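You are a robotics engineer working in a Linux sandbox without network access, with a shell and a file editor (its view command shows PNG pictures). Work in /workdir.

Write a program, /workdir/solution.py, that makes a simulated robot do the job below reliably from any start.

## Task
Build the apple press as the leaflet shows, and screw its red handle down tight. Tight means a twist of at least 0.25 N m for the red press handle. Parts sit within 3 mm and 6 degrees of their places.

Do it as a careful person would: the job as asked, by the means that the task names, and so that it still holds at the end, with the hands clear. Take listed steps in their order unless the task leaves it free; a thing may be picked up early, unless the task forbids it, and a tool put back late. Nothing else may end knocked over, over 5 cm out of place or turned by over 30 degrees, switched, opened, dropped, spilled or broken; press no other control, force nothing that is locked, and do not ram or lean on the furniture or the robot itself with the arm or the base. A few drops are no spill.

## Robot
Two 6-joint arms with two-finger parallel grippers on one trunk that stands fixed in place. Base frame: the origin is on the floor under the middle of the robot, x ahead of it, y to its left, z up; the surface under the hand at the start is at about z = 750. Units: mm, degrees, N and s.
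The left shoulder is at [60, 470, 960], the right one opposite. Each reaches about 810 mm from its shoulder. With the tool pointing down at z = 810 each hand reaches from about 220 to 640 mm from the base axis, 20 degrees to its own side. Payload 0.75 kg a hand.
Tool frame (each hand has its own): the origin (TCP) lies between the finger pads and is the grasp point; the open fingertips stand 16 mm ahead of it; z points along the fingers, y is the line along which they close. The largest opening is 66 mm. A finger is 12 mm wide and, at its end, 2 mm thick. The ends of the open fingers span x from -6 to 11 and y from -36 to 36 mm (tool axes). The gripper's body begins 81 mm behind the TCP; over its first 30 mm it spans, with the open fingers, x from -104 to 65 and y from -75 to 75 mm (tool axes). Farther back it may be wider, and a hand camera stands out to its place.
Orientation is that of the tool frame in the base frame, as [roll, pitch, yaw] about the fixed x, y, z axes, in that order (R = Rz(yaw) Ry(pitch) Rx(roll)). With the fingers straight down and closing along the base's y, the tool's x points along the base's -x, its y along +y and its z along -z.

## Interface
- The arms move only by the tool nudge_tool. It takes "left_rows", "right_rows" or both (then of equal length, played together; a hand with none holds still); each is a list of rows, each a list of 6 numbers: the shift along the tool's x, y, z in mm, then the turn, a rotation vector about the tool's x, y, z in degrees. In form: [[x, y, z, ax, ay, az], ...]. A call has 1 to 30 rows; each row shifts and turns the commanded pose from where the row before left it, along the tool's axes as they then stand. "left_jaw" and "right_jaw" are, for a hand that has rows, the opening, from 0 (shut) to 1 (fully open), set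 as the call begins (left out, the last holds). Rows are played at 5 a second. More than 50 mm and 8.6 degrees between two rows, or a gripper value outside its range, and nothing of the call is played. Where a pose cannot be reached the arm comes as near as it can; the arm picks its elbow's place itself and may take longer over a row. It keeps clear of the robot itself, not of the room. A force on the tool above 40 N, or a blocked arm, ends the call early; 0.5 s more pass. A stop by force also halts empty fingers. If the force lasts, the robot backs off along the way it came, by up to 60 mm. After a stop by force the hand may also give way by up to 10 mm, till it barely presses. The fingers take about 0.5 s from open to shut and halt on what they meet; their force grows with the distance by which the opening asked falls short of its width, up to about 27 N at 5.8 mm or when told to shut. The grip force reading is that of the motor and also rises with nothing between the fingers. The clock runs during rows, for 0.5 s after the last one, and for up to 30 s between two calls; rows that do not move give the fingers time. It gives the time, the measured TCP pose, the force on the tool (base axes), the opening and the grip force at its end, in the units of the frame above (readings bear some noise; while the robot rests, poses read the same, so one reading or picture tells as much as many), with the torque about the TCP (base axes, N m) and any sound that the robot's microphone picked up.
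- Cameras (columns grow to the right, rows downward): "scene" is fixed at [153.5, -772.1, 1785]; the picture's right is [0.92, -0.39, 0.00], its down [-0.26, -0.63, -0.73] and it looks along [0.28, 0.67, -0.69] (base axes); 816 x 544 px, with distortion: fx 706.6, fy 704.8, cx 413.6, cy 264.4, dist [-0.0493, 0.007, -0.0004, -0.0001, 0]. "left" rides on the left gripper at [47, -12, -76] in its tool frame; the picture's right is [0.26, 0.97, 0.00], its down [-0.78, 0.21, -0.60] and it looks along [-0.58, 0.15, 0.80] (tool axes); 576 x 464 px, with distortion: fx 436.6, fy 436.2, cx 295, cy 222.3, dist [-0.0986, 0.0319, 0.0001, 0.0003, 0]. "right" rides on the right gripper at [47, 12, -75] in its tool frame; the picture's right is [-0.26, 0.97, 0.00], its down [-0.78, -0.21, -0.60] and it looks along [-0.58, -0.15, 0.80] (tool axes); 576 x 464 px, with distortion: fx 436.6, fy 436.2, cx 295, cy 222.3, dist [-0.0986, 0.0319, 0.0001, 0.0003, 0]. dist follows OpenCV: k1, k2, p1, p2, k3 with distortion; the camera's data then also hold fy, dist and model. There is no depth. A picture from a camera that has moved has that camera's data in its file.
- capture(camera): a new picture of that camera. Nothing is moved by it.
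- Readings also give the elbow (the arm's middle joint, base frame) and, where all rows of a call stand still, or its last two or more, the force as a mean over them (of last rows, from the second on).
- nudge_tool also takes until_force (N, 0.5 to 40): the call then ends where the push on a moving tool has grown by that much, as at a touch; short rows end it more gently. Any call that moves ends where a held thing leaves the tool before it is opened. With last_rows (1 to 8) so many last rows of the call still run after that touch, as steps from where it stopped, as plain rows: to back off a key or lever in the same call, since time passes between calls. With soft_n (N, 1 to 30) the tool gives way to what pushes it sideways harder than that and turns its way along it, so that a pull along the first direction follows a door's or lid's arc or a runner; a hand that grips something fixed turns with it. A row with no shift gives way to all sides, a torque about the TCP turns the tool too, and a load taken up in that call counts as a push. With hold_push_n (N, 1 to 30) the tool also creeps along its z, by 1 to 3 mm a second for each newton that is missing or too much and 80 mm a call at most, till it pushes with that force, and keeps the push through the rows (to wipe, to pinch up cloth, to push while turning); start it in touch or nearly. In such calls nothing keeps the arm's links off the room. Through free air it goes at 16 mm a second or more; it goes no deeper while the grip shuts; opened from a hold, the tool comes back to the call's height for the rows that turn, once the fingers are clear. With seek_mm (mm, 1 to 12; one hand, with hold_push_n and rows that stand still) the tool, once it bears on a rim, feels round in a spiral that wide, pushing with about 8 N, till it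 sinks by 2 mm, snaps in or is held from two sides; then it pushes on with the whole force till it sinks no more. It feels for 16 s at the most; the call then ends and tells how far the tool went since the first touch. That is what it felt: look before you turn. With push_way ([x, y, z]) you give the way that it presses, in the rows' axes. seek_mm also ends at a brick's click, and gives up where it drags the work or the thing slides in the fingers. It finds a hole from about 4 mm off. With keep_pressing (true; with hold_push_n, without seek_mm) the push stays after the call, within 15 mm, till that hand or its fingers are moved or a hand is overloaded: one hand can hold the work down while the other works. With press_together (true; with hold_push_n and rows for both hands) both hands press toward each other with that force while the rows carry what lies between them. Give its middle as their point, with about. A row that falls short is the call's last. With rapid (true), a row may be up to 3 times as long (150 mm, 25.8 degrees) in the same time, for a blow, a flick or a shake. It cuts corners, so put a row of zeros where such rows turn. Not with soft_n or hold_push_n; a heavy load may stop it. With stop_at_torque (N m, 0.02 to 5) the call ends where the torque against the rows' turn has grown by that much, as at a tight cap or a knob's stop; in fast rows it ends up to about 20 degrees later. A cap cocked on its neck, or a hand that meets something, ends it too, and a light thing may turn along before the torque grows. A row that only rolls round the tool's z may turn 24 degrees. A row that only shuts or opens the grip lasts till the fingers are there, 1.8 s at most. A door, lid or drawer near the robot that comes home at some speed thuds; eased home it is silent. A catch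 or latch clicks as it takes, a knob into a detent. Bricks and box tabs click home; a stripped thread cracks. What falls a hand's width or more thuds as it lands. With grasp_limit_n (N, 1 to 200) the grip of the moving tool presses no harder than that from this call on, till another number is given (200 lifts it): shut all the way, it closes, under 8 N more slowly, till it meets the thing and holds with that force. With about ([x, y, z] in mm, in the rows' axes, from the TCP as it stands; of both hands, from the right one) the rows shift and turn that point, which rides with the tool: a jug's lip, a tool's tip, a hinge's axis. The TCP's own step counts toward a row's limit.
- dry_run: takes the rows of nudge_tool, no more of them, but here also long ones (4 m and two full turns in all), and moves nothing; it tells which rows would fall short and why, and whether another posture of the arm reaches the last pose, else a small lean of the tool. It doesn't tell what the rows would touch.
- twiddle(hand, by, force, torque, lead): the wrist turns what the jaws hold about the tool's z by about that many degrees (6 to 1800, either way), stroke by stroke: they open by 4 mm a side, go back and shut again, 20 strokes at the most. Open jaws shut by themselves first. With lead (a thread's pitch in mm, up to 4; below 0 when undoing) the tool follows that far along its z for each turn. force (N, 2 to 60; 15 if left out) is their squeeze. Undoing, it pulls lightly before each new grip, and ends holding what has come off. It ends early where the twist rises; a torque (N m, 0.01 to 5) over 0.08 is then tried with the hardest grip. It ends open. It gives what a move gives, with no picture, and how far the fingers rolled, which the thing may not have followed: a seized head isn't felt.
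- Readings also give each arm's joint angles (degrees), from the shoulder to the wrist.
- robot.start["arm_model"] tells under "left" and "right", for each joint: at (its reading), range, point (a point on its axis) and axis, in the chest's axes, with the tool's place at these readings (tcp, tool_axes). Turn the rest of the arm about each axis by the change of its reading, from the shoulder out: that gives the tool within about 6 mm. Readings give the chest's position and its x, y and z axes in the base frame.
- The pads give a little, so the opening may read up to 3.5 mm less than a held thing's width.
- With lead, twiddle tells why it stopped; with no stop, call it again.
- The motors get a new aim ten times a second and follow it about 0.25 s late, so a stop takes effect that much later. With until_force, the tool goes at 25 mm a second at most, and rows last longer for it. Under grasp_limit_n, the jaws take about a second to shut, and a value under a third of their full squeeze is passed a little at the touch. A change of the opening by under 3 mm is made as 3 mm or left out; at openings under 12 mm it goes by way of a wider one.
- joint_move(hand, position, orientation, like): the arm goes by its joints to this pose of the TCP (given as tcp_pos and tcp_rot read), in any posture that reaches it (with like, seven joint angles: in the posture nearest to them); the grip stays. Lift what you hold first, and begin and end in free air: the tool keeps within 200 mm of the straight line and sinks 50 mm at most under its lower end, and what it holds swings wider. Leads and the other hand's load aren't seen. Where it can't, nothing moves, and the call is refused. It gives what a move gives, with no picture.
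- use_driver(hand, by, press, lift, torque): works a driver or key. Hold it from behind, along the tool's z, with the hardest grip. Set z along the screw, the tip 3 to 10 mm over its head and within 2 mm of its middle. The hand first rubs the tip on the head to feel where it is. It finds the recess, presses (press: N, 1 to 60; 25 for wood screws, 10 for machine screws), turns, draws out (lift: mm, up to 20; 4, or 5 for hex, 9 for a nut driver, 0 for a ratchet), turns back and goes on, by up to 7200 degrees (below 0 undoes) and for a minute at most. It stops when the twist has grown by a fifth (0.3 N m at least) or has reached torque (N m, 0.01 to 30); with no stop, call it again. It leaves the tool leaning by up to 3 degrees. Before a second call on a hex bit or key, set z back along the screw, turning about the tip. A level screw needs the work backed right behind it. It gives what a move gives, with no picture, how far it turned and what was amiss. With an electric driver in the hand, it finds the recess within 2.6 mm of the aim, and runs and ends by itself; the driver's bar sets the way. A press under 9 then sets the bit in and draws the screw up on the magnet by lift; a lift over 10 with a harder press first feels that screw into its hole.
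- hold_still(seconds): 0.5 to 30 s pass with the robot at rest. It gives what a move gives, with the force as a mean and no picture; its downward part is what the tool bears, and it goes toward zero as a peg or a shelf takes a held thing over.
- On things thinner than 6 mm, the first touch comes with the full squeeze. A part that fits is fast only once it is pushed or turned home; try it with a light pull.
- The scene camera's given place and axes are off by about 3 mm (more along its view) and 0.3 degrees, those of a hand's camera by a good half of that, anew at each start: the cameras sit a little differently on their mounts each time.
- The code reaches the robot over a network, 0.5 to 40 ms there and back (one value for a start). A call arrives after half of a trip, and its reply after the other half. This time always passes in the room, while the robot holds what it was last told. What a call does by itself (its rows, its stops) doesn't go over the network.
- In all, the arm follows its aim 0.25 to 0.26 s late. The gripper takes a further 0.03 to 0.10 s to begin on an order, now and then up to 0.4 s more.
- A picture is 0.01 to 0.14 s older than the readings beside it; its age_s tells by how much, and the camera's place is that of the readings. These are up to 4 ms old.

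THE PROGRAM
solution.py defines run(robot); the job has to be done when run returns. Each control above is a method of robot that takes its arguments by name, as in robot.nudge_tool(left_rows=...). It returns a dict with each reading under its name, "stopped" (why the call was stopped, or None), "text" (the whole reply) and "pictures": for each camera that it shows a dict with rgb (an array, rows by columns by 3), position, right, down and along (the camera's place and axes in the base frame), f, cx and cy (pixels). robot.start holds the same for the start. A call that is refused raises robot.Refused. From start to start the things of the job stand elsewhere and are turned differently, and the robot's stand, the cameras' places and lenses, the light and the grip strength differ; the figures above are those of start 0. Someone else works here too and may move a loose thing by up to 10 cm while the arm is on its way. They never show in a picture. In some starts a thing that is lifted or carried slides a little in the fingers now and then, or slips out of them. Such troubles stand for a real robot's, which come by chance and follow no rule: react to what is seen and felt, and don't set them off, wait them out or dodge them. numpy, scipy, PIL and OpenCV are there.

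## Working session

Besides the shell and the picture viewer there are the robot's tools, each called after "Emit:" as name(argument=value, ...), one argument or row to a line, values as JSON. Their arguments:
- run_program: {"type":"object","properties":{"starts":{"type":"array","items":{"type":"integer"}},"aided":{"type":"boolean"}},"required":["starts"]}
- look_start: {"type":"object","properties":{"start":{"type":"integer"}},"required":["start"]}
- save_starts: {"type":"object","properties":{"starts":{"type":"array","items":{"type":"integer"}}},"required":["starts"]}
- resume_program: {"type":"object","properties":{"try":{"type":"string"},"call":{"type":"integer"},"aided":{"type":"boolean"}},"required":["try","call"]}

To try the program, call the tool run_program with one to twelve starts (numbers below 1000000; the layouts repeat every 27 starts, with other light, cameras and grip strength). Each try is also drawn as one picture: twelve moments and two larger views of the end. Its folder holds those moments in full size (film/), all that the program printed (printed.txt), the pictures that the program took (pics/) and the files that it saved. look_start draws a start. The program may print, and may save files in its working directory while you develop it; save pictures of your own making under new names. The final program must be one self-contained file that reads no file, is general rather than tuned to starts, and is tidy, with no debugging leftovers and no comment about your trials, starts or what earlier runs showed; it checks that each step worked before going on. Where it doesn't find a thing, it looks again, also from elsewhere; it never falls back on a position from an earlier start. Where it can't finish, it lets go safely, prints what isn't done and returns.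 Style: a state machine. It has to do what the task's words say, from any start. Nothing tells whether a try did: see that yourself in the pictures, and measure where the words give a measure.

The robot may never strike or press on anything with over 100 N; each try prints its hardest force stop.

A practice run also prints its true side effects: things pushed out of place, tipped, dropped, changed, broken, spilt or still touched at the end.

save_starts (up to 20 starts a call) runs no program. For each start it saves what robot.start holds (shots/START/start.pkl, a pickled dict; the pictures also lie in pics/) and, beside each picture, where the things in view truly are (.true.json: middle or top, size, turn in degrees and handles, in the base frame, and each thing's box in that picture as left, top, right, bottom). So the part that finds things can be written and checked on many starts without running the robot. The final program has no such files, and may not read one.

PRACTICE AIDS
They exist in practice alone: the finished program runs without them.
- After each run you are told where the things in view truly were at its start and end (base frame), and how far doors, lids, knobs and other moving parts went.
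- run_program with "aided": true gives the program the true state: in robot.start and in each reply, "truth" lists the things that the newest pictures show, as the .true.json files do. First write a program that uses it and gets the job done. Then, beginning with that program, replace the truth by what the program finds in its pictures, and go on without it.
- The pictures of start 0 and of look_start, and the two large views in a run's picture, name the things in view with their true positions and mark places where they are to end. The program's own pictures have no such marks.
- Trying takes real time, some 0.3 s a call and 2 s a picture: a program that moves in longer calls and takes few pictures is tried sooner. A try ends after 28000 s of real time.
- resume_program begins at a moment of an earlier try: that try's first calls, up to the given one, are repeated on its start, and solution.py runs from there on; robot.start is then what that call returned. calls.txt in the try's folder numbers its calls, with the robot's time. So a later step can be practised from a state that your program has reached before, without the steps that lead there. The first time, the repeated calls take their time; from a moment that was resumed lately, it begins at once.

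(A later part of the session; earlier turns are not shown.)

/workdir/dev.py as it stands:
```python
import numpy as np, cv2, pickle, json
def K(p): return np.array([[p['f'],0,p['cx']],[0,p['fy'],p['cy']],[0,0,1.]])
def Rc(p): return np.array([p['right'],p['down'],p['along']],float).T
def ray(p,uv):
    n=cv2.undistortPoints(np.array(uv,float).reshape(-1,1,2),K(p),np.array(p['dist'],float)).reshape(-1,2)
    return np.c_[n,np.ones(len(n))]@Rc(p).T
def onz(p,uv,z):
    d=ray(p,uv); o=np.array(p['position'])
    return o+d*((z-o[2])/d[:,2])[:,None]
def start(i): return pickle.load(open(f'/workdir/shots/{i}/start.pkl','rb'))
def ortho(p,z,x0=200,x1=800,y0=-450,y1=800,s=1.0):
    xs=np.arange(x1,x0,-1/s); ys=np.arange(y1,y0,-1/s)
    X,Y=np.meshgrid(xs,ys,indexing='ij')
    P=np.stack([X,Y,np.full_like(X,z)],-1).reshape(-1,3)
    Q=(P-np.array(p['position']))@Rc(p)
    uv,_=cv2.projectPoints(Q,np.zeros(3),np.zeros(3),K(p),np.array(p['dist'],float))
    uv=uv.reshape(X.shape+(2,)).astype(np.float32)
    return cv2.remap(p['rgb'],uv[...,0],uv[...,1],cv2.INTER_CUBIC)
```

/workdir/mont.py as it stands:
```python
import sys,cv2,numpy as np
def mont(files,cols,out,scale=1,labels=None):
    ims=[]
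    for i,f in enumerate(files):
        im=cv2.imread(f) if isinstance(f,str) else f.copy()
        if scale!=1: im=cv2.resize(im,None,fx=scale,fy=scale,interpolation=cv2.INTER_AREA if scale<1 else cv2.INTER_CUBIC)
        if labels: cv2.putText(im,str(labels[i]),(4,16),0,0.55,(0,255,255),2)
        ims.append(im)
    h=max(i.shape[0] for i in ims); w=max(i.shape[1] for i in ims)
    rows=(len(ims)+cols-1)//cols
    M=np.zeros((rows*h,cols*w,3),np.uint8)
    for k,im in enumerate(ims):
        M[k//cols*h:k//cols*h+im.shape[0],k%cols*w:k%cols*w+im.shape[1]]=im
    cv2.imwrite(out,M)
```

```bash
cd /workdir; head -c 2500 runs/004_start0/printed.txt; echo; ls runs/004_start0 runs/004_start0/pics; head -20 runs/004_start0/calls.txt
cat > kin.py <<'E'
import numpy as np, cv2, pickle
from scipy.spatial.transform import Rotation as Rot
def rpy(a): return Rot.from_euler('xyz',a,degrees=True).as_matrix()
DOWN=np.diag([-1.,1,-1])
def Rz(a): return Rot.from_euler('z',a,degrees=True).as_matrix()
def Ry(a): return Rot.from_euler('y',a,degrees=True).as_matrix()
def Rx(a): return Rot.from_euler('x',a,degrees=True).as_matrix()
SH={'left':np.array([60,470,960.]),'right':np.array([60,-470,960.])}
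SG={'left':-1,'right':1}
def fk(side,q):
    # q: 6 joints
    s=SG[side]
    R=Rz(s*q[0])@Ry(q[1]); p=SH[side]+R@[60,0,300]
    R=R@Ry(q[2]); p=p+R@[0,0,300]
    R=R@Rz(s*q[3])@Ry(q[4])@Rz(s*q[5])
    return p+R@[0,0,200],R
def ik(side,p,R,flip=False):
    s=SG[side]
    w=np.array(p)-200*R[:,2]-SH[side]
    q0=np.degrees(np.arctan2(w[1],w[0])); r=np.hypot(w[0],w[1]); d=np.linalg.norm(w)
    L1=np.hypot(60,300);L2=300
    c=(d*d-L1*L1-L2*L2)/(2*L1*L2)
    if c>1: return None
    b=np.arccos(c); a=np.arctan2(r,w[2])-np.arctan2(L2*np.sin(b),L1+L2*c)
    off=np.degrees(np.arctan2(60,300))
    q1=np.degrees(a)-off; q2=np.degrees(b)+off
    M=(Rz(q0)@Ry(q1+q2)).T@R
    q4=np.degrees(np.arccos(np.clip(M[2,2],-1,1))); q3=np.degrees(np.arctan2(M[1,2],M[0,2])); q5=np.degrees(np.arctan2(M[2,1],-M[2,0]))
    if flip: q4=-q4; q3=(q3+360)%360-180; q5=(q5+360)%360-180
    return np.array([s*q0,q1,q2,s*q3,q4,s*q5])
def aim(side,p,tilt,roll=0,az=None):
    if az is None:
        d=np.array(p)-SH[side]; az=np.degrees(np.arctan2(d[1],d[0]))
    return Rz(az)@Ry(-tilt)@DOWN@Rz(roll)
E
python3 -c "
from kin import *
from dev import *
for i in (0,1):
  s=start(i)
  for side in SH:
    q=np.delete(s['arm_model'][side]['at'],2)
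    p,R=fk(side,q); print(side,q,p.round(1),s[side+'_tcp_pos'],Rot.from_matrix(R).as_euler('xyz',degrees=True).round(1),s[side+'_tcp_rot'],ik(side,p,R).round(2))
"
```

```text
['Refused', 'start']
right t 1.0 cmd [ 400.  -30. 1020.] err [-15.1  -2.1   3.2] [-0.1  0.2 -0.5] F [-0.6, -1.7, -0.3] None []
t: 1.0
left_tcp_pos: [384.2, 329.7, 1070.5]
left_tcp_rot: [179.7, -0.7, 179.9]
left_wrist_force: [-1.2, 1.1, -0.5]
left_wrist_torque: [-0.01, -0.02, 0.01]
left_gripper_width: 65.9
left_grip_force: 0.2
left_joint angles: [23.4, -0.7, 0.0, 88.9, 0.1, 92.6, 23.2]
left_elbow: [111.3, 448.1, 1261.2]
right_tcp_pos: [384.9, -32.1, 1023.2]
right_tcp_rot: [-179.9, -0.2, 179.5]
right_wrist_force: [-0.6, -1.7, -0.3]
right_wrist_torque: [0.08, -0.01, -0.02]
right_gripper_width: 65.9
right_grip_force: 0.1
right_joint angles: [53.4, 52.0, 0.0, 13.4, 0.1, 114.8, 53.9]
right_elbow: [223.0, -250.9, 1097.9]
right hand out of reach, approached as far as the arm can: row 2 (row 2: the arm is stretched; short by 16.0 mm and 0.0 degrees)
right joints allow a turn about the tool's z of: [120.0, -220.0]
chest position: [-0.0, -0.2, 959.9]
chest axes: [[1.0, 0.0, 0.0], [0.0, 1.0, 0.0], [0.0, 0.0, 1.0]]
{'stopped': None, 't': 1.0, 'left_tcp_pos': [384.2, 329.7, 1070.5], 'left_tcp_rot': [179.7, -0.7, 179.9], 'left_wrist_force': [-1.2, 1.1, -0.5], 'left_wrist_torque': [-0.01, -0.02, 0.01], 'left_gripper_width': 65.9, 'left_grip_force': 0.2, 'left_joint angles': [23.4, -0.7, 0.0, 88.9, 0.1, 92.6, 23.2], 'left_elbow': [111.3, 448.1, 1261.2], 'right_tcp_pos': [384.9, -32.1, 1023.2], 'right_tcp_rot': [-179.9, -0.2, 179.5], 'right_wrist_force': [-0.6, -1.7, -0.3], 'right_wrist_torque': [0.08, -0.01, -0.02], 'right_gripper_width': 65.9, 'right_grip_force': 0.1, 'right_joint angles': [53.4, 52.0, 0.0, 13.4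, 0.1, 114.8, 53.9], 'right_elbow': [223.0, -250.9, 1097.9], 'right hand out of reach, approached as far as the arm can': 'row 2 (row 2: the arm is stretched; short by 16.0 mm and 0.0 degrees)', "right joints allow a turn about the tool's z of": [120.0, -220.0], 'chest position': [-0.0, -0.2, 959.9], 'chest axes': [[1.0, 0.0, 0.0], [0.0, 1.0, 0.0], [0.0, 0.0, 1.0]]}
right t 1.7 cmd [ 400.  -30. 1020.] err [-15.8  -1.8   3. ] [-0.1  0.1 -0.3] F [-1.0, -0.8, 0.4] None []
right t 2.4 cmd [ 400.  -30. 1020.] err [-15.8  -1.8   3. ] [-0.1  0.1 -0.3] F [-0.7, -1.2, 0.8] None []
right t 3.2 cmd [ 400.  -30. 1020.] err [-15.7  -1.7   3. ] [-0.1  0.1 -0.3] F [-1.3, -1.7, 0.3] None []
right t 3.9 cmd [ 400.  -30. 1050.] err [-15.7  -1.7 -27. ] [-0.1  0.1 -0.3] F [0.2, -0.6, 0.8] None []
right t 4.8 cmd [ 400.  -30. 1020.] err [-15.   -0.6 -38.5] [-1.1   0.8  -0.29] F [5.8, 7
runs/004_start0:
calls.txt
film
film.png
pics
printed.txt
solution.py

runs/004_start0/pics:
000_left.json
000_left.png
000_right.json
000_right.png
000_scene.json
000_scene.png
011_right.json
011_right.png
013_right.json
013_right.png
015_right.json
015_right.png
018_right.json
018_right.png
020_right.json
020_right.png
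022_right.json
022_right.png
024_right.json
024_right.png
1 1.0 s nudge_tool
2 1.7 s nudge_tool
3 2.4 s nudge_tool
4 3.2 s nudge_tool
5 3.9 s nudge_tool
6 4.8 s nudge_tool
7 5.7 s nudge_tool
8 6.7 s nudge_tool
9 7.8 s nudge_tool
10 7.8 s capture
11 9.2 s nudge_tool
12 9.2 s capture
13 10.2 s nudge_tool
14 10.3 s capture
15 11.0 s nudge_tool
16 11.0 s capture
17 12.4 s nudge_tool
18 12.4 s capture
19 13.6 s nudge_tool
20 13.6 s capture
left [ 2.337e+01 -6.800e-01  8.887e+01  6.000e-02  9.262e+01  2.325e+01] [ 384.4  329.6 1070.2] [384.2, 329.7, 1070.4] [179.7  -0.8 179.9] [179.7, -0.7, 179.9] [ 2.337e+01 -6.800e-01  8.887e+01  6.000e-02  9.262e+01  2.325e+01]
right [5.6570e+01 4.1200e+01 3.4650e+01 7.0000e-02 1.0524e+02 5.6280e+01] [ 351.7  -27.7 1019.6] [351.5, -27.9, 1020.3] [-179.1   -0.7 -179.7] [-179.1, -0.6, -179.7] [5.6570e+01 4.1200e+01 3.4650e+01 7.0000e-02 1.0524e+02 5.6280e+01]
left [ 2.7750e+01 -5.6200e+00  1.0118e+02 -8.0000e-02  8.5290e+01  2.7580e+01] [ 348.6  318.5 1035.4] [348.1, 318.8, 1035.5] [179.5  -0.7 179.8] [179.5, -0.7, 179.9] [ 2.7750e+01 -5.6200e+00  1.0118e+02 -8.0000e-02  8.5290e+01  2.7580e+01]
right [ 5.629e+01  3.668e+01  5.045e+01 -2.000e-02  9.386e+01  5.599e+01] [350.6 -34.6 979.8] [350.4, -35.0, 980.1] [-179.2   -0.5 -179.7] [-179.2, -0.5, -179.8] [ 5.629e+01  3.668e+01  5.045e+01 -2.000e-02  9.386e+01  5.599e+01]
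```

```bash
cd /workdir; cat > ex1.py <<'E'
CAM={'left':(np.array([47,-12,-76.]),np.array([-0.58,0.15,0.80])),'right':(np.array([47,12,-75.]),np.array([-0.58,-0.15,0.80]))}
def eul(R): return [float(a) for a in Rot.from_matrix(R).as_euler('xyz',degrees=True)]
def view(side,target,dist,tilt,roll,az=None):
    R=aim(side,target,tilt,roll,az)
    c,d=CAM[side]
    return np.array(target)-R@(c+d*dist),R
LOG=[]
def jm(robot,side,p,R):
    q=ik(side,p,R)
    print('goto',side,p.round(0),None if q is None else q.round(0))
    if q is None: return
    try:
        r=robot.joint_move(hand=side,position=[float(a) for a in p],orientation=eul(R),like=[float(a) for a in np.insert(q,2,0)])
    except robot.Refused as e:
        print('refused',e); return
    print(r['t'],r[side+'_tcp_pos'],r[side+'_joint angles'],r['stopped'])
    c=robot.capture(camera=side)
    print([t['name'] for t in c.get('truth',[])] if isinstance(c.get('truth'),list) else c.get('truth'))
    LOG.append((side,r,c))
def run(robot):
    print(robot.start['truth'])
    for tg,d in (([850,-10,900],330),([870,-100,920],190),([850,-90,830],190),([800,-90,790],190)):
        jm(robot,'right',*view('right',tg,d,85,180))
    jm(robot,'right',*view('right',[508,-188,800],200,20,0))
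    jm(robot,'right',*view('right',[572,-34,770],180,20,0))
    jm(robot,'right',*view('right',[390,-30,790],200,0,0))
    jm(robot,'right',np.array([300,-350,1000.]),DOWN)
    for tg,d in (([820,90,920],200),([780,80,830],200)):
        jm(robot,'left',*view('left',tg,d,85,180))
    jm(robot,'left',*view('left',[531,190,880],330,20,0))
    jm(robot,'left',*view('left',[531,190,880],230,40,0))
    jm(robot,'left',*view('left',[638,454,770],220,10,0))
    jm(robot,'left',*view('left',[638,454,770],220,45,180))
    jm(robot,'left',*view('left',[373,553,770],200,30,180))
    jm(robot,'left',*view('left',[373,553,770],200,10,0))
    jm(robot,'left',*view('left',[314,412,765],160,10,0))
    jm(robot,'left',*view('left',[328,246,775],180,10,0))
    jm(robot,'left',*view('left',[328,246,775],180,30,180))
    robot.capture(camera='scene')
    pickle.dump(LOG,open('log.pkl','wb'))
E
cat kin.py ex1.py > solution.py; python3 -c "
exec(open('solution.py').read())
for tg,d in (([850,-10,900],330),([870,-100,920],190),([850,-90,830],190),([800,-90,790],190)):
    p,R=view('right',tg,d,85,180); print(p,ik('right',p,R))
for a in (([820,90,920],200,85,180),([780,80,830],200,85,180),([531,190,880],330,20,0),([531,190,880],230,40,0),([638,454,770],220,10,0),([638,454,770],220,45,180),([373,553,770],200,30,180),([373,553,770],200,10,0),([314,412,765],160,10,0),([328,246,775],180,30,180)):
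    p,R=view('left',*a); print(p,ik('left',p,R))
"
```

```text
[ 717.03791902 -130.81492786 1060.32294978] [ 26.23318559  42.57054258  59.47164427 150.48886594   8.0653313
  28.92033261]
[ 812.09357717 -144.59100837  989.67049711] None
[ 792.99035358 -135.73195871  899.67049711] None
[ 744.20121863 -137.20177782  859.67049711] [ 25.49770939  66.84475887  52.21116441 175.89150611  24.10869583
   3.60443081]
[758.58271834 140.83325263 996.05851656] [ 24.76514852  55.32557609  47.74399272 167.42460256   8.26269166
  12.29202641]
[720.28147185 132.81855218 906.05851656] [ 26.54058821  56.56988407  63.80853892 175.58504434  25.44166972
   3.822402  ]
[ 339.92895305  259.9618871  1007.27450401] [ 38.37099217 -13.09463911 116.70192909  -3.1225396   56.59549793
   8.90484868]
[402.93722486 239.95513895 907.19595038] [ 3.52639800e+01  1.13416285e-01  1.31562722e+02 -1.91741969e+01
  8.89863019e+00  2.24357231e+01]
[540.71562858 435.68494864 854.48473218] [ 4.27690197 26.50543935 93.54846226 -0.61021835 49.95850619  3.04302488]
[624.86847354 475.3715468  897.70348468] [ -1.2559493   23.9928654  100.65436272  11.00820229  10.57838644
 167.16429895]
[385.54887785 574.94977049 877.24613392] [-19.11295114  -5.33936071 140.79992683   8.38575195  14.75907825
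 168.1950766 ]
[297.83289316 514.44539563 840.74212699] [ -9.8711211   -8.99785361 148.45865176  -1.69774126  30.58721974
   6.36684043]
[258.55313258 412.3522183  808.25691662] [ 16.86120952  -7.13514347 157.17462479  -2.02924466  19.99591678
   5.84491443]
[349.67353977 247.43433526 862.58972746] [ 36.64981922   0.94461567 137.1215936    7.75938813  12.08086647
 169.60396754]
```

```bash
cd /workdir; python3 -c "
from dev import *
p=start(0)['pictures']['scene']
for uv,b in (([551,141],[717,180,750]),([726,260],[803,-225,750])):
    d=ray(p,[uv])[0]
    A=np.c_[d,-np.array([.978,.208,0]),-np.array([0,0,1.])]
    print(np.linalg.solve(A,np.array(b)-p['position']))
d=ray(p,[[405,200]])[0]
"

```

```text
[1388.65484359  143.94692144  259.83730205]
[1150.8644858   152.8272879   250.71801077]
```

```bash
cd /workdir; python3 - <<'E'
s=open('ex1.py').read()
a=s.index('def run')
s=s[:a]+'''def lf(u,v): return np.array([717,180,750.])+u*np.array([.208,-.978,0])+v*np.array([.489,.104,.866])
PLAN=[('right',lf(230,160),330,85,180,15),('right',lf(350,215),220,85,180,15),('right',lf(330,130),220,85,180,15),('right',lf(320,60),220,75,180,15),
('right',[508,-188,800],260,20,0),('right',[572,-34,770],220,20,0),('right',[390,-30,790],260,0,0),('right',[400,-350,800],330,0,0),
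('left',lf(110,210),210,85,180,-15),('left',lf(180,200),230,85,180,-20),('left',lf(110,120),220,85,180,-15),
('left',[531,190,880],330,20,0),('left',[531,190,880],260,40,0),('left',[638,454,770],220,10,0),('left',[638,454,770],220,45,180),
('left',[373,553,770],200,30,180),('left',[373,553,770],200,10,0),('left',[314,412,765],160,10,0),('left',[328,246,775],180,10,0),('left',[328,246,775],200,30,180)]
def run(robot):
    print(robot.start['truth'])
    for k,a in enumerate(PLAN):
        if k in (4,11):
            sd=a[0]; jm(robot,sd,SH[sd]*[0,0.6,0]+[500,0,1080],aim(sd,SH[sd]*[0,0.6,0]+[500,0,1080],45,90))
        jm(robot,a[0],*view(*a))
    robot.capture(camera='scene')
    pickle.dump(LOG,open('log.pkl','wb'))
'''
open('ex1.py','w').write(s)
E
cat kin.py ex1.py > solution.py; python3 -c "
exec(open('solution.py').read())
np.set_printoptions(suppress=True,precision=0)
for a in PLAN:
    p,R=view(*a); print(a[0],p,ik(a[0],p,R))
"
```

```text
right [ 683. -110. 1049.] [  36.   41.   65. -116.   23.  -60.]
right [ 810. -184. 1025.] None
right [ 764. -174.  952.] [  26.   57.   52. -144.   18.  -34.]
right [ 744. -167.  906.] [  27.   56.   57. -124.   14.  -52.]
right [ 373. -241.  889.] [ 37.   3. 123.  -3.  34.   7.]
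right [474. -90. 837.] [43. 37. 81. -1. 43.  3.]
right [306. -97. 923.] [57. 21. 88.  0. 71.  3.]
right [ 251. -363.  989.] [ 29. -25. 128.   0.  77.  10.]
left [ 765.  135. 1014.] [ 29.  59.  37. -94.  14. -85.]
left [ 766.   80. 1019.] None
left [715. 129. 943.] [  32.   53.   63. -139.   27.  -36.]
left [ 340.  260. 1007.] [ 38. -13. 117.  -3.  57.   9.]
left [376. 251. 914.] [ 37.  -6. 137. -23.  10.  27.]
left [541. 436. 854.] [ 4. 27. 94. -1. 50.  3.]
left [625. 475. 898.] [ -1.  24. 101.  11.  11. 167.]
left [386. 575. 877.] [-19.  -5. 141.   8.  15. 168.]
left [298. 514. 841.] [-10.  -9. 148.  -2.  31.   6.]
left [259. 412. 808.] [ 17.  -7. 157.  -2.  20.   6.]
left [266. 278. 832.] [ 43.  -1. 141.  -1.  29.   5.]
left [353. 248. 882.] [ 36.  -2. 135.   7.  17. 170.]
```

```bash
cd /workdir; sed -i "s/lf(350,215),220,85,180,15/lf(350,205),240,88,180,22/; s/\[572,-34,770\],220/[572,-34,770],300/; s/lf(180,200),230,85,180,-20/lf(170,190),240,88,180,-25/; s/\[508,-188,800\],260/[508,-188,800],290/" ex1.py; cat kin.py ex1.py > solution.py; python3 -c "
exec(open('solution.py').read())
np.set_printoptions(suppress=True,precision=0)
for a in PLAN[:11]:
    p,R=view(*a); print(a[0],p,ik(a[0],p,R))
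"
```

```text
right [ 683. -110. 1049.] [  36.   41.   65. -116.   23.  -60.]
right [ 794. -206. 1024.] [ 19.  57.  42. 156.   7.  24.]
right [ 764. -174.  952.] [  26.   57.   52. -144.   18.  -34.]
right [ 744. -167.  906.] [  27.   56.   57. -124.   14.  -52.]
right [ 349. -251.  906.] [ 38.  -3. 127.  -4.  36.   9.]
right [ 417. -123.  882.] [45. 22. 97. -2. 41.  6.]
right [306. -97. 923.] [57. 21. 88.  0. 71.  3.]
right [ 251. -363.  989.] [ 29. -25. 128.   0.  77.  10.]
left [ 765.  135. 1014.] [ 29.  59.  37. -94.  14. -85.]
left [ 753.  103. 1011.] [  29.   59.   39. -149.    8.  -30.]
left [715. 129. 943.] [  32.   53.   63. -139.   27.  -36.]
```

Emit:
run_program(
  starts=[0],
  aided=true,
)

```text
start 0: the program ran to its end; ended at 53 s after 45 calls; force stops 0; side effects: none; picture: runs/005_start0/film.png
truly, at the start (base frame, mm): steel juice pan middle [638.0, 454.0, 772.0], turned 136.0 degrees; black slotted floor middle [373.0, 553.0, 777.0], turned 38.0 degrees; beech stave middle [363.0, 27.0, 807.0], turned 0.0 degrees; beech stave middle [363.0, -18.0, 807.0], turned 0.0 degrees; beech stave middle [363.0, -63.0, 807.0], turned 0.0 degrees; beech stave middle [363.0, -108.0, 807.0], turned 0.0 degrees; beech stave middle [363.0, -153.0, 807.0], turned 0.0 degrees; beech stave middle [363.0, -198.0, 807.0], turned 0.0 degrees; beech stave middle [418.0, 27.0, 807.0], turned 0.0 degrees; beech stave middle [418.0, -18.0, 807.0], turned 0.0 degrees; beech stave middle [418.0, -63.0, 807.0], turned 0.0 degrees; beech stave middle [418.0, -108.0, 807.0], turned 0.0 degrees; beech stave middle [418.0, -153.0, 807.0], turned 0.0 degrees; beech stave middle [418.0, -198.0, 807.0], turned 0.0 degrees; steel hoop middle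 [572.0, -34.0, 771.0], turned 60.0 degrees; green press piston middle [508.0, -188.0, 803.0], turned -165.0 degrees
truly, at the end (base frame, mm): steel juice pan middle [638.0, 454.0, 772.0], turned 136.0 degrees; black slotted floor middle [373.0, 553.0, 777.0], turned 38.0 degrees; beech stave middle [363.0, 27.0, 807.0], turned 0.0 degrees; beech stave middle [363.0, -18.0, 807.0], turned 0.0 degrees; beech stave middle [363.0, -63.0, 807.0], turned 0.0 degrees; beech stave middle [363.0, -108.0, 807.0], turned 0.0 degrees; beech stave middle [363.0, -153.0, 807.0], turned 0.0 degrees; beech stave middle [363.0, -198.0, 807.0], turned 0.0 degrees; beech stave middle [418.0, 27.0, 807.0], turned 0.0 degrees; beech stave middle [418.0, -18.0, 807.0], turned 0.0 degrees; beech stave middle [418.0, -63.0, 807.0], turned 0.0 degrees; beech stave middle [418.0, -108.0, 807.0], turned 0.0 degrees; beech stave middle [418.0, -198.0, 807.0], turned 0.0 degrees; steel hoop middle [572.0, -34.0, 771.0], turned 60.0 degrees; green press piston middle [508.0, -188.0, 803.0], turned -165.0 degrees; red press handle middle [328.0, 246.0, 777.0], turned 39.0 degrees
 'beech stave', 'beech stave', 'beech stave', 'beech stave', 'beech stave', 'beech stave', 'beech stave', 'steel hoop', 'green press piston']
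goto left [625. 475. 898.] [ -1.  24. 101.  11.  11. 167.]
43.6 [621.1, 473.4, 878.1] [-1.0, 25.9, 0.0, 100.6, 10.2, 11.1, 167.6] None
['steel juice pan', 'black slotted floor', 'beech stave', 'beech stave', 'beech stave', 'beech stave', 'beech stave', 'beech stave', 'beech stave', 'beech stave', 'beech stave', 'beech stave', 'beech stave', 'beech stave', 'steel hoop', 'green press piston']
goto left [386. 575. 877.] [-19.  -5. 141.   8.  15. 168.]
45.1 [385.5, 574.2, 871.8] [-19.0, -4.1, 0.0, 140.5, 8.7, 14.7, 167.7] None
['steel juice pan', 'black slotted floor', 'beech stave', 'beech stave', 'beech stave', 'beech stave', 'beech stave', 'beech stave', 'beech stave', 'beech stave', 'beech stave', 'beech stave', 'beech stave', 'beech stave', 'steel hoop', 'green press piston']
goto left [298. 514. 841.] [-10.  -9. 148.  -2.  31.   6.]
48.0 [296.6, 515.0, 837.4] [-10.3, -8.1, 0.0, 148.4, -1.2, 30.3, 5.8] None
['steel juice pan', 'black slotted floor', 'beech stave', 'beech stave', 'beech stave', 'beech stave', 'beech stave', 'beech stave', 'beech stave', 'beech stave', 'beech stave', 'beech stave', 'beech stave', 'beech stave', 'steel hoop', 'green press piston']
goto left [259. 412. 808.] [ 17.  -7. 157.  -2.  20.   6.]
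49.2 [259.1, 413.2, 808.8] [16.5, -7.0, 0.0, 156.9, -1.7, 20.4, 5.4] None
['steel juice pan', 'black slotted floor', 'beech stave', 'beech stave', 'beech stave', 'beech stave', 'beech stave', 'beech stave', 'beech stave', 'beech stave', 'beech stave', 'beech stave', 'beech stave', 'beech stave', 'steel hoop', 'green press piston']
goto left [266. 278. 832.] [ 43.  -1. 141.  -1.  29.   5.]
50.5 [263.0, 282.5, 828.6] [43.3, -0.4, 0.0, 141.9, -1.4, 29.3, 4.6] None
['steel juice pan', 'black slotted floor', 'beech stave', 'beech stave', 'beech stave', 'beech stave', 'beech stave', 'beech stave', 'beech stave', 'beech stave', 'beech stave', 'beech stave', 'beech stave', 'beech stave', 'steel hoop', 'green press piston']
goto left [353. 248. 882.] [ 36.  -2. 135.   7.  17. 170.]
53.4 [346.8, 251.9, 871.2] [36.1, -0.7, 0.0, 136.0, 7.3, 17.0, 169.2] None
['steel juice pan', 'black slotted floor', 'beech stave', 'beech stave', 'beech stave', 'beech stave', 'beech stave', 'beech stave', 'beech stave', 'beech stave', 'beech stave', 'beech stave', 'beech stave', 'beech stave', 'steel hoop', 'green press piston']
```

```bash
cd /workdir; ls runs/005_start0 runs/005_start0/pics | grep -v json; python3 -c "
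from mont import *
import glob
f=sorted(glob.glob('runs/005_start0/pics/*t.png'))[2:]
mont([f[i] for i in (0,1,2,3,9,10,11)][1:],3,'v/a.png',1.15)
mont([f[0]],1,'v/b.png',2)
"
```

```text
runs/005_start0:
calls.txt
film
film.png
log.pkl
pics
printed.txt
solution.py

runs/005_start0/pics:
000_left.png
000_right.png
000_scene.png
002_right.png
005_right.png
008_right.png
010_right.png
012_right.png
015_right.png
017_right.png
019_right.png
021_right.png
024_left.png
026_left.png
028_left.png
031_left.png
033_left.png
035_left.png
038_left.png
040_left.png
042_left.png
045_left.png
047_left.png
049_left.png
052_left.png
053_scene.png
```

View /workdir/v/a.png

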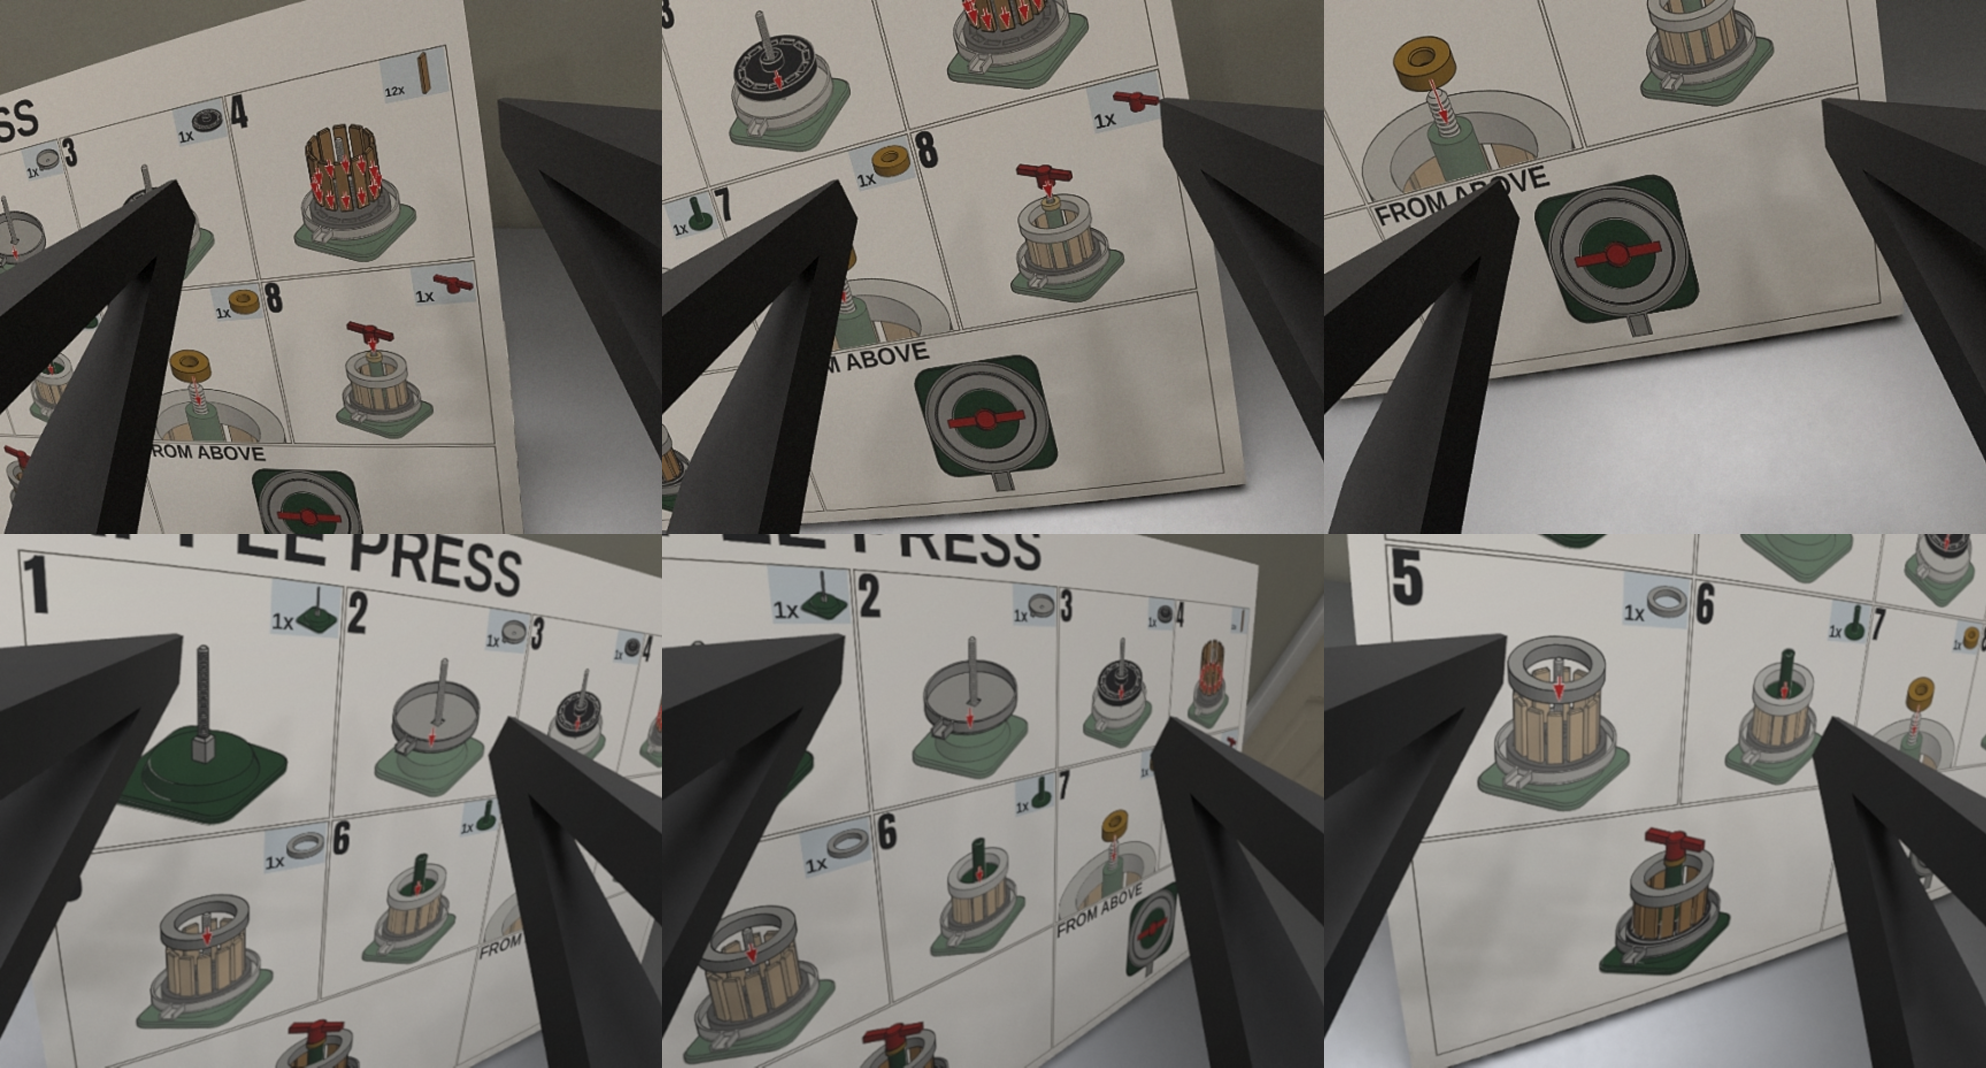

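```bash
cd /workdir; python3 -c "
from mont import *
d='runs/005_start0/pics/'
mont([d+x+'.png' for x in ('015_right','017_right','019_right','021_right','033_left','035_left')],3,'v/a.png',1.15)
mont([d+x+'.png' for x in ('038_left','040_left','042_left','045_left','047_left','049_left')],3,'v/b.png',1.15)
"
```

```text
(no output)
```

View /workdir/v/a.png

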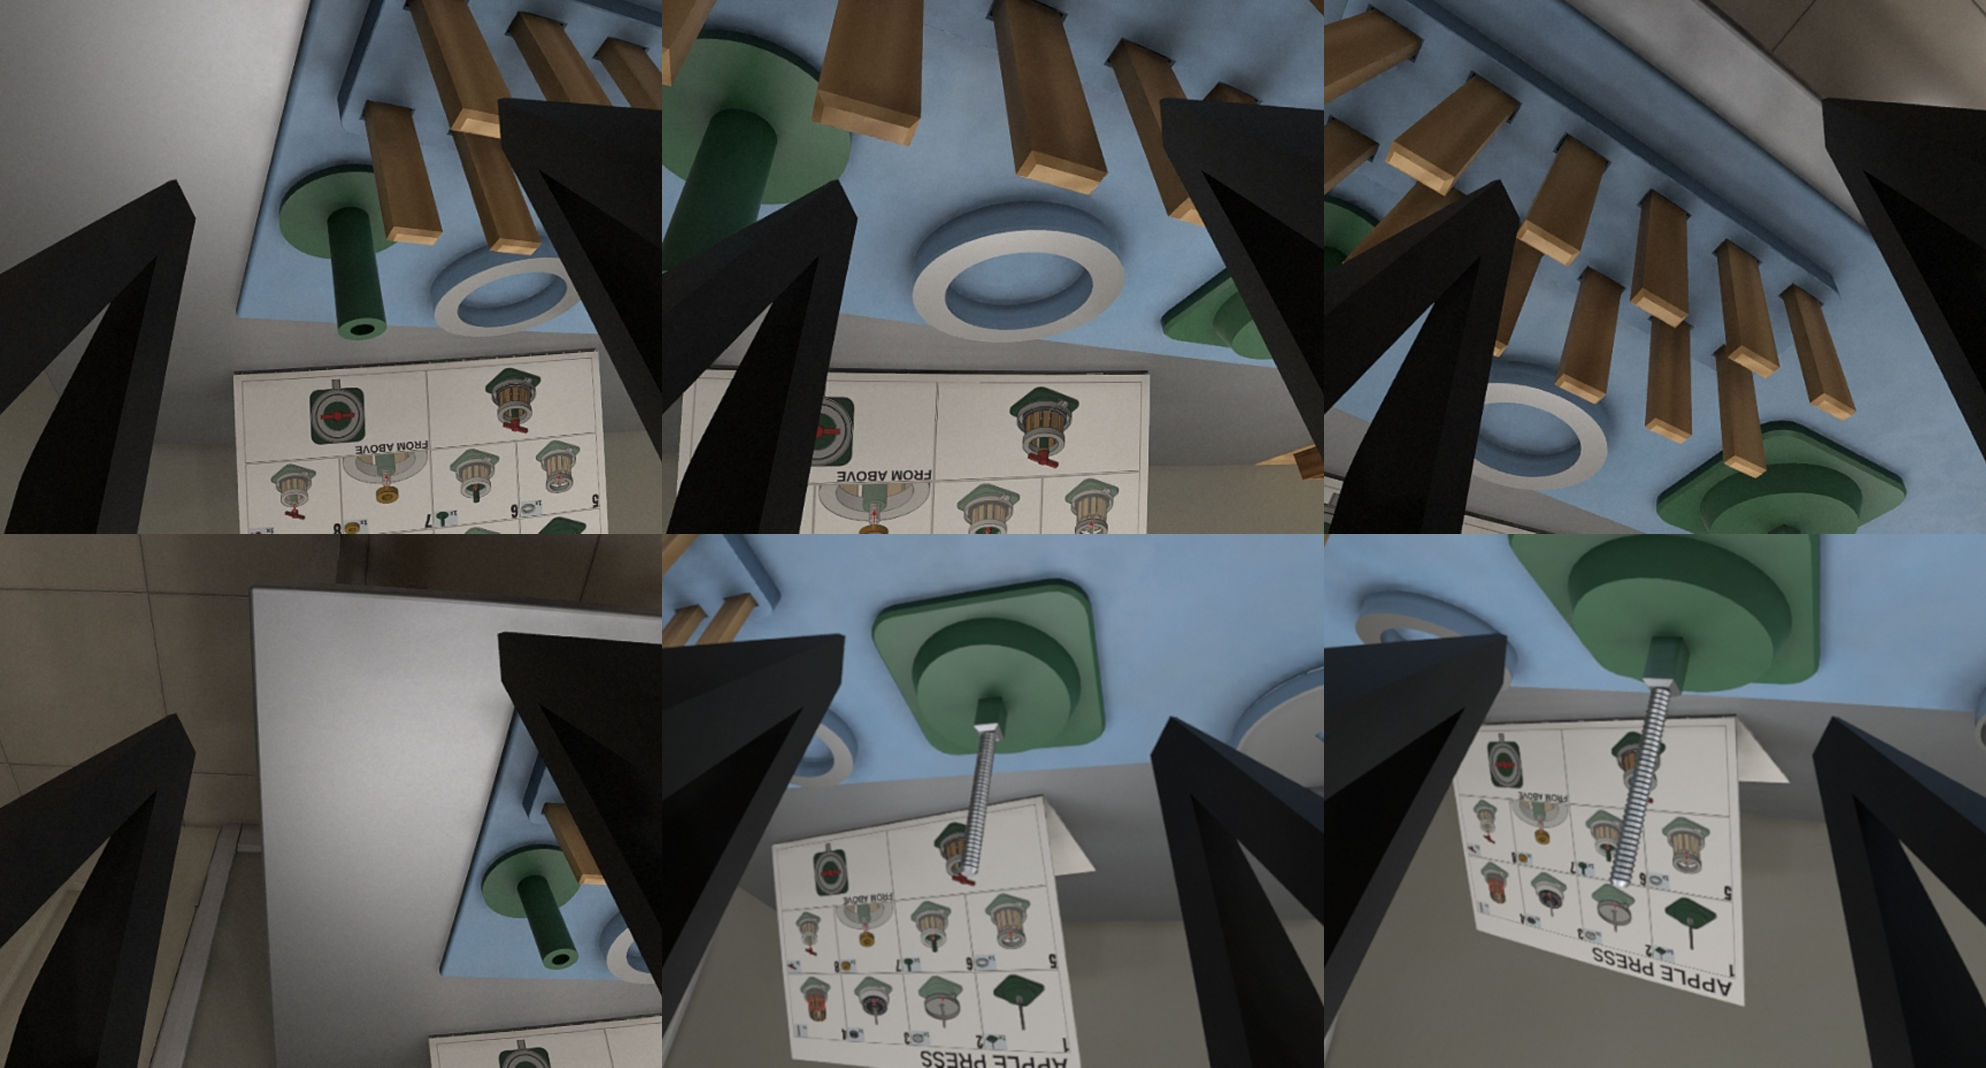

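View /workdir/v/b.png

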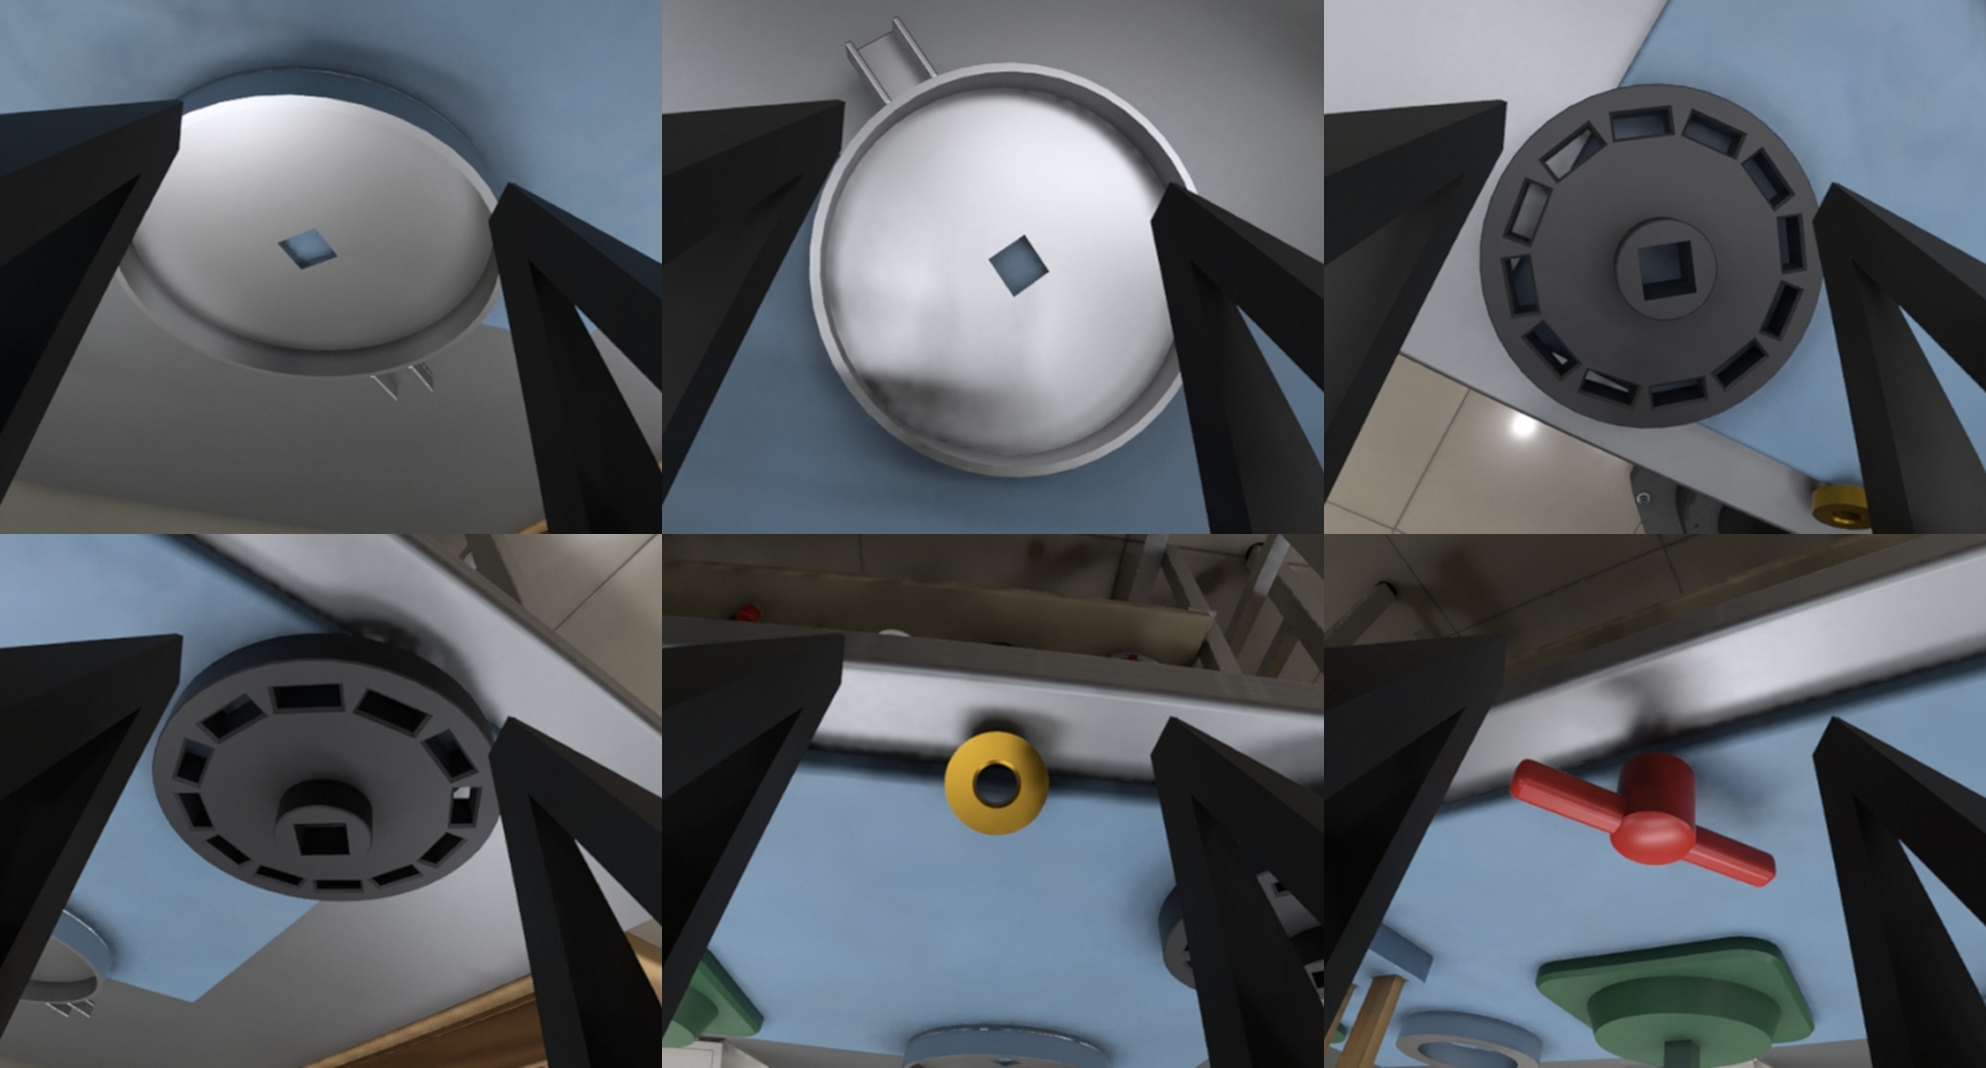

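```bash
cd /workdir
python3 - <<'E'
import pickle
L=pickle.load(open('runs/005_start0/log.pkl','rb'))
seen=set()
for s,r,c in L:
    for t in c['truth'] if isinstance(c['truth'],list) else []:
        if t['name'] not in seen: seen.add(t['name']); print(t)
print(L[-1][2].keys(), L[-1][1].keys())
E
cat > ex2.py <<'E'
CAM={'left':(np.array([47,-12,-76.]),np.array([-0.58,0.15,0.80])),'right':(np.array([47,12,-75.]),np.array([-0.58,-0.15,0.80]))}
def eul(R): return [float(a) for a in Rot.from_matrix(R).as_euler('xyz',degrees=True)]
def view(side,target,dist,tilt,roll,az=None):
    R=aim(side,target,tilt,roll,az)
    c,d=CAM[side]
    return np.array(target)-R@(c+d*dist),R
LOG=[]
def jm(robot,side,p,R,cams=None):
    p=np.array(p,float)
    q=ik(side,p,R)
    if q is None: print('no ik',p); return
    try:
        r=robot.joint_move(hand=side,position=[float(a) for a in p],orientation=eul(R),like=[float(a) for a in np.insert(q,2,0)])
    except robot.Refused as e:
        print('refused',q.round(),e); return
    for cam in ([side] if cams is None else cams):
        c=robot.capture(camera=cam)
        LOG.append(dict(side=side,cam=cam,p=p,R=R,r=r,pic=c['pictures'][cam],truth=c.get('truth')))
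    return r
def run(robot):
    # gripper seen by the other hand
    jm(robot,'right',*view('right',[400,120,1130],300,90,170,80),cams=[])
    for roll in (0,45,90,135,170):
        jm(robot,'left',[400,120,1040],DOWN@Rz(roll-45*0-10),cams=['right'])
    jm(robot,'right',[300,-350,1000.],DOWN,cams=[])
    rng=np.random.default_rng(0)
    B=np.array([535,190,830.])
    for roll0 in (165,0,-165):
        jm(robot,'left',[420,300,1100],aim('left',[420,300,1100],40,roll0),cams=[])
        n=0
        while n<14:
            tilt=rng.uniform(25,75) if roll0 else rng.uniform(-15,20)
            az=-30+rng.uniform(-60,60)
            roll=roll0+rng.uniform(-25,25)
            p,R=view('left',B+rng.uniform(-20,20,3),rng.uniform(290,380),tilt,roll,az)
            q=ik('left',p,R)
            if q is None or p[2]<1000 or abs(q[5])>172 or abs(q[3])>120 or q[4]<15 or q[1]>65 or q[2]<20 or q[5]*roll0<0: continue
            jm(robot,'left',p,R); n+=1
    jm(robot,'left',[350,450,1050.],DOWN,cams=[])
    robot.capture(camera='scene')
    n=0
    while n<16:
        p,R=view('right',np.array([390,-85,800])+rng.uniform(-20,20,3),rng.uniform(250,340),rng.uniform(-15,20),rng.uniform(-25,25),50+rng.uniform(-70,70))
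        q=ik('right',p,R)
        if q is None or p[2]<930 or abs(q[5])>172 or abs(q[3])>120 or q[4]<15 or q[1]>65 or q[2]<20: continue
        jm(robot,'right',p,R); n+=1
    jm(robot,'right',[300,-350,1000.],DOWN,cams=[])
    # friction
    FR=[]
    for p,R in ((np.array([560,175,1010.]),aim('left',[560,175,0],35,160)),(np.array([380,400,900.]),aim('left',[380,400,0],20,0))):
        r=jm(robot,'left',p,R,cams=[]); FR.append((p,R,r))
        for ax in (2,0,1):
            for st in [2]*6+[-2]*12+[2]*6:
                d=np.zeros(3); d[ax]=st*1.5
                r=robot.nudge_tool(left_rows=[list(map(float,np.r_[R.T@d,0,0,0]))]); p=p+d
                FR.append((p,R,r))
    pickle.dump((LOG,FR),open('log.pkl','wb'))
E
cat kin.py ex2.py > solution.py; python3 -c "
exec(open('solution.py').read())
np.set_printoptions(suppress=True,precision=0)
p,R=view('right',[400,120,1130],300,90,170,80); print(p,ik('right',p,R))
print(ik('left',[400,120,1040],DOWN))"
```

```text
{'name': 'steel juice pan', 'centre': [638.0, 454.0, 772.0], 'size': [160.0, 188.0, 20.0], 'yaw': 136.0, 'tilt': 0, 'foot_top_z': [762.0, 782.0]}
{'name': 'black slotted floor', 'centre': [373.0, 553.0, 777.0], 'size': [132.0, 132.0, 30.0], 'yaw': 38.0, 'tilt': 0, 'foot_top_z': [762.0, 792.0]}
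{'name': 'beech stave', 'centre': [363.0, 27.0, 807.0], 'size': [8.0, 20.0, 90.0], 'yaw': 0.0, 'tilt': 0, 'foot_top_z': [762.0, 852.0]}
{'name': 'steel hoop', 'centre': [572.0, -34.0, 771.0], 'size': [124.0, 124.0, 19.0], 'yaw': 60.0, 'tilt': 0, 'foot_top_z': [762.0, 781.0]}
{'name': 'green press piston', 'centre': [508.0, -188.0, 803.0], 'size': [84.0, 84.0, 82.0], 'yaw': -165.0, 'tilt': 0, 'foot_top_z': [762.0, 844.0]}
dict_keys(['stopped', 'text', 'taken', 'truth', 'pictures']) dict_keys(['stopped', 'text', 't', 'left_tcp_pos', 'left_tcp_rot', 'left_wrist_force', 'left_wrist_torque', 'left_gripper_width', 'left_grip_force', 'left_joint angles', 'left_elbow', 'right_tcp_pos', 'right_tcp_rot', 'right_wrist_force', 'right_wrist_torque', 'right_gripper_width', 'right_grip_force', 'right_joint angles', 'right_elbow', 'chest position', 'chest axes', 'truth', 'pictures'])
[ 382.  -44. 1261.] [39.  1. 88. 90. 41. 81.]
[46. 27. 55. -0. 98. 46.]
```

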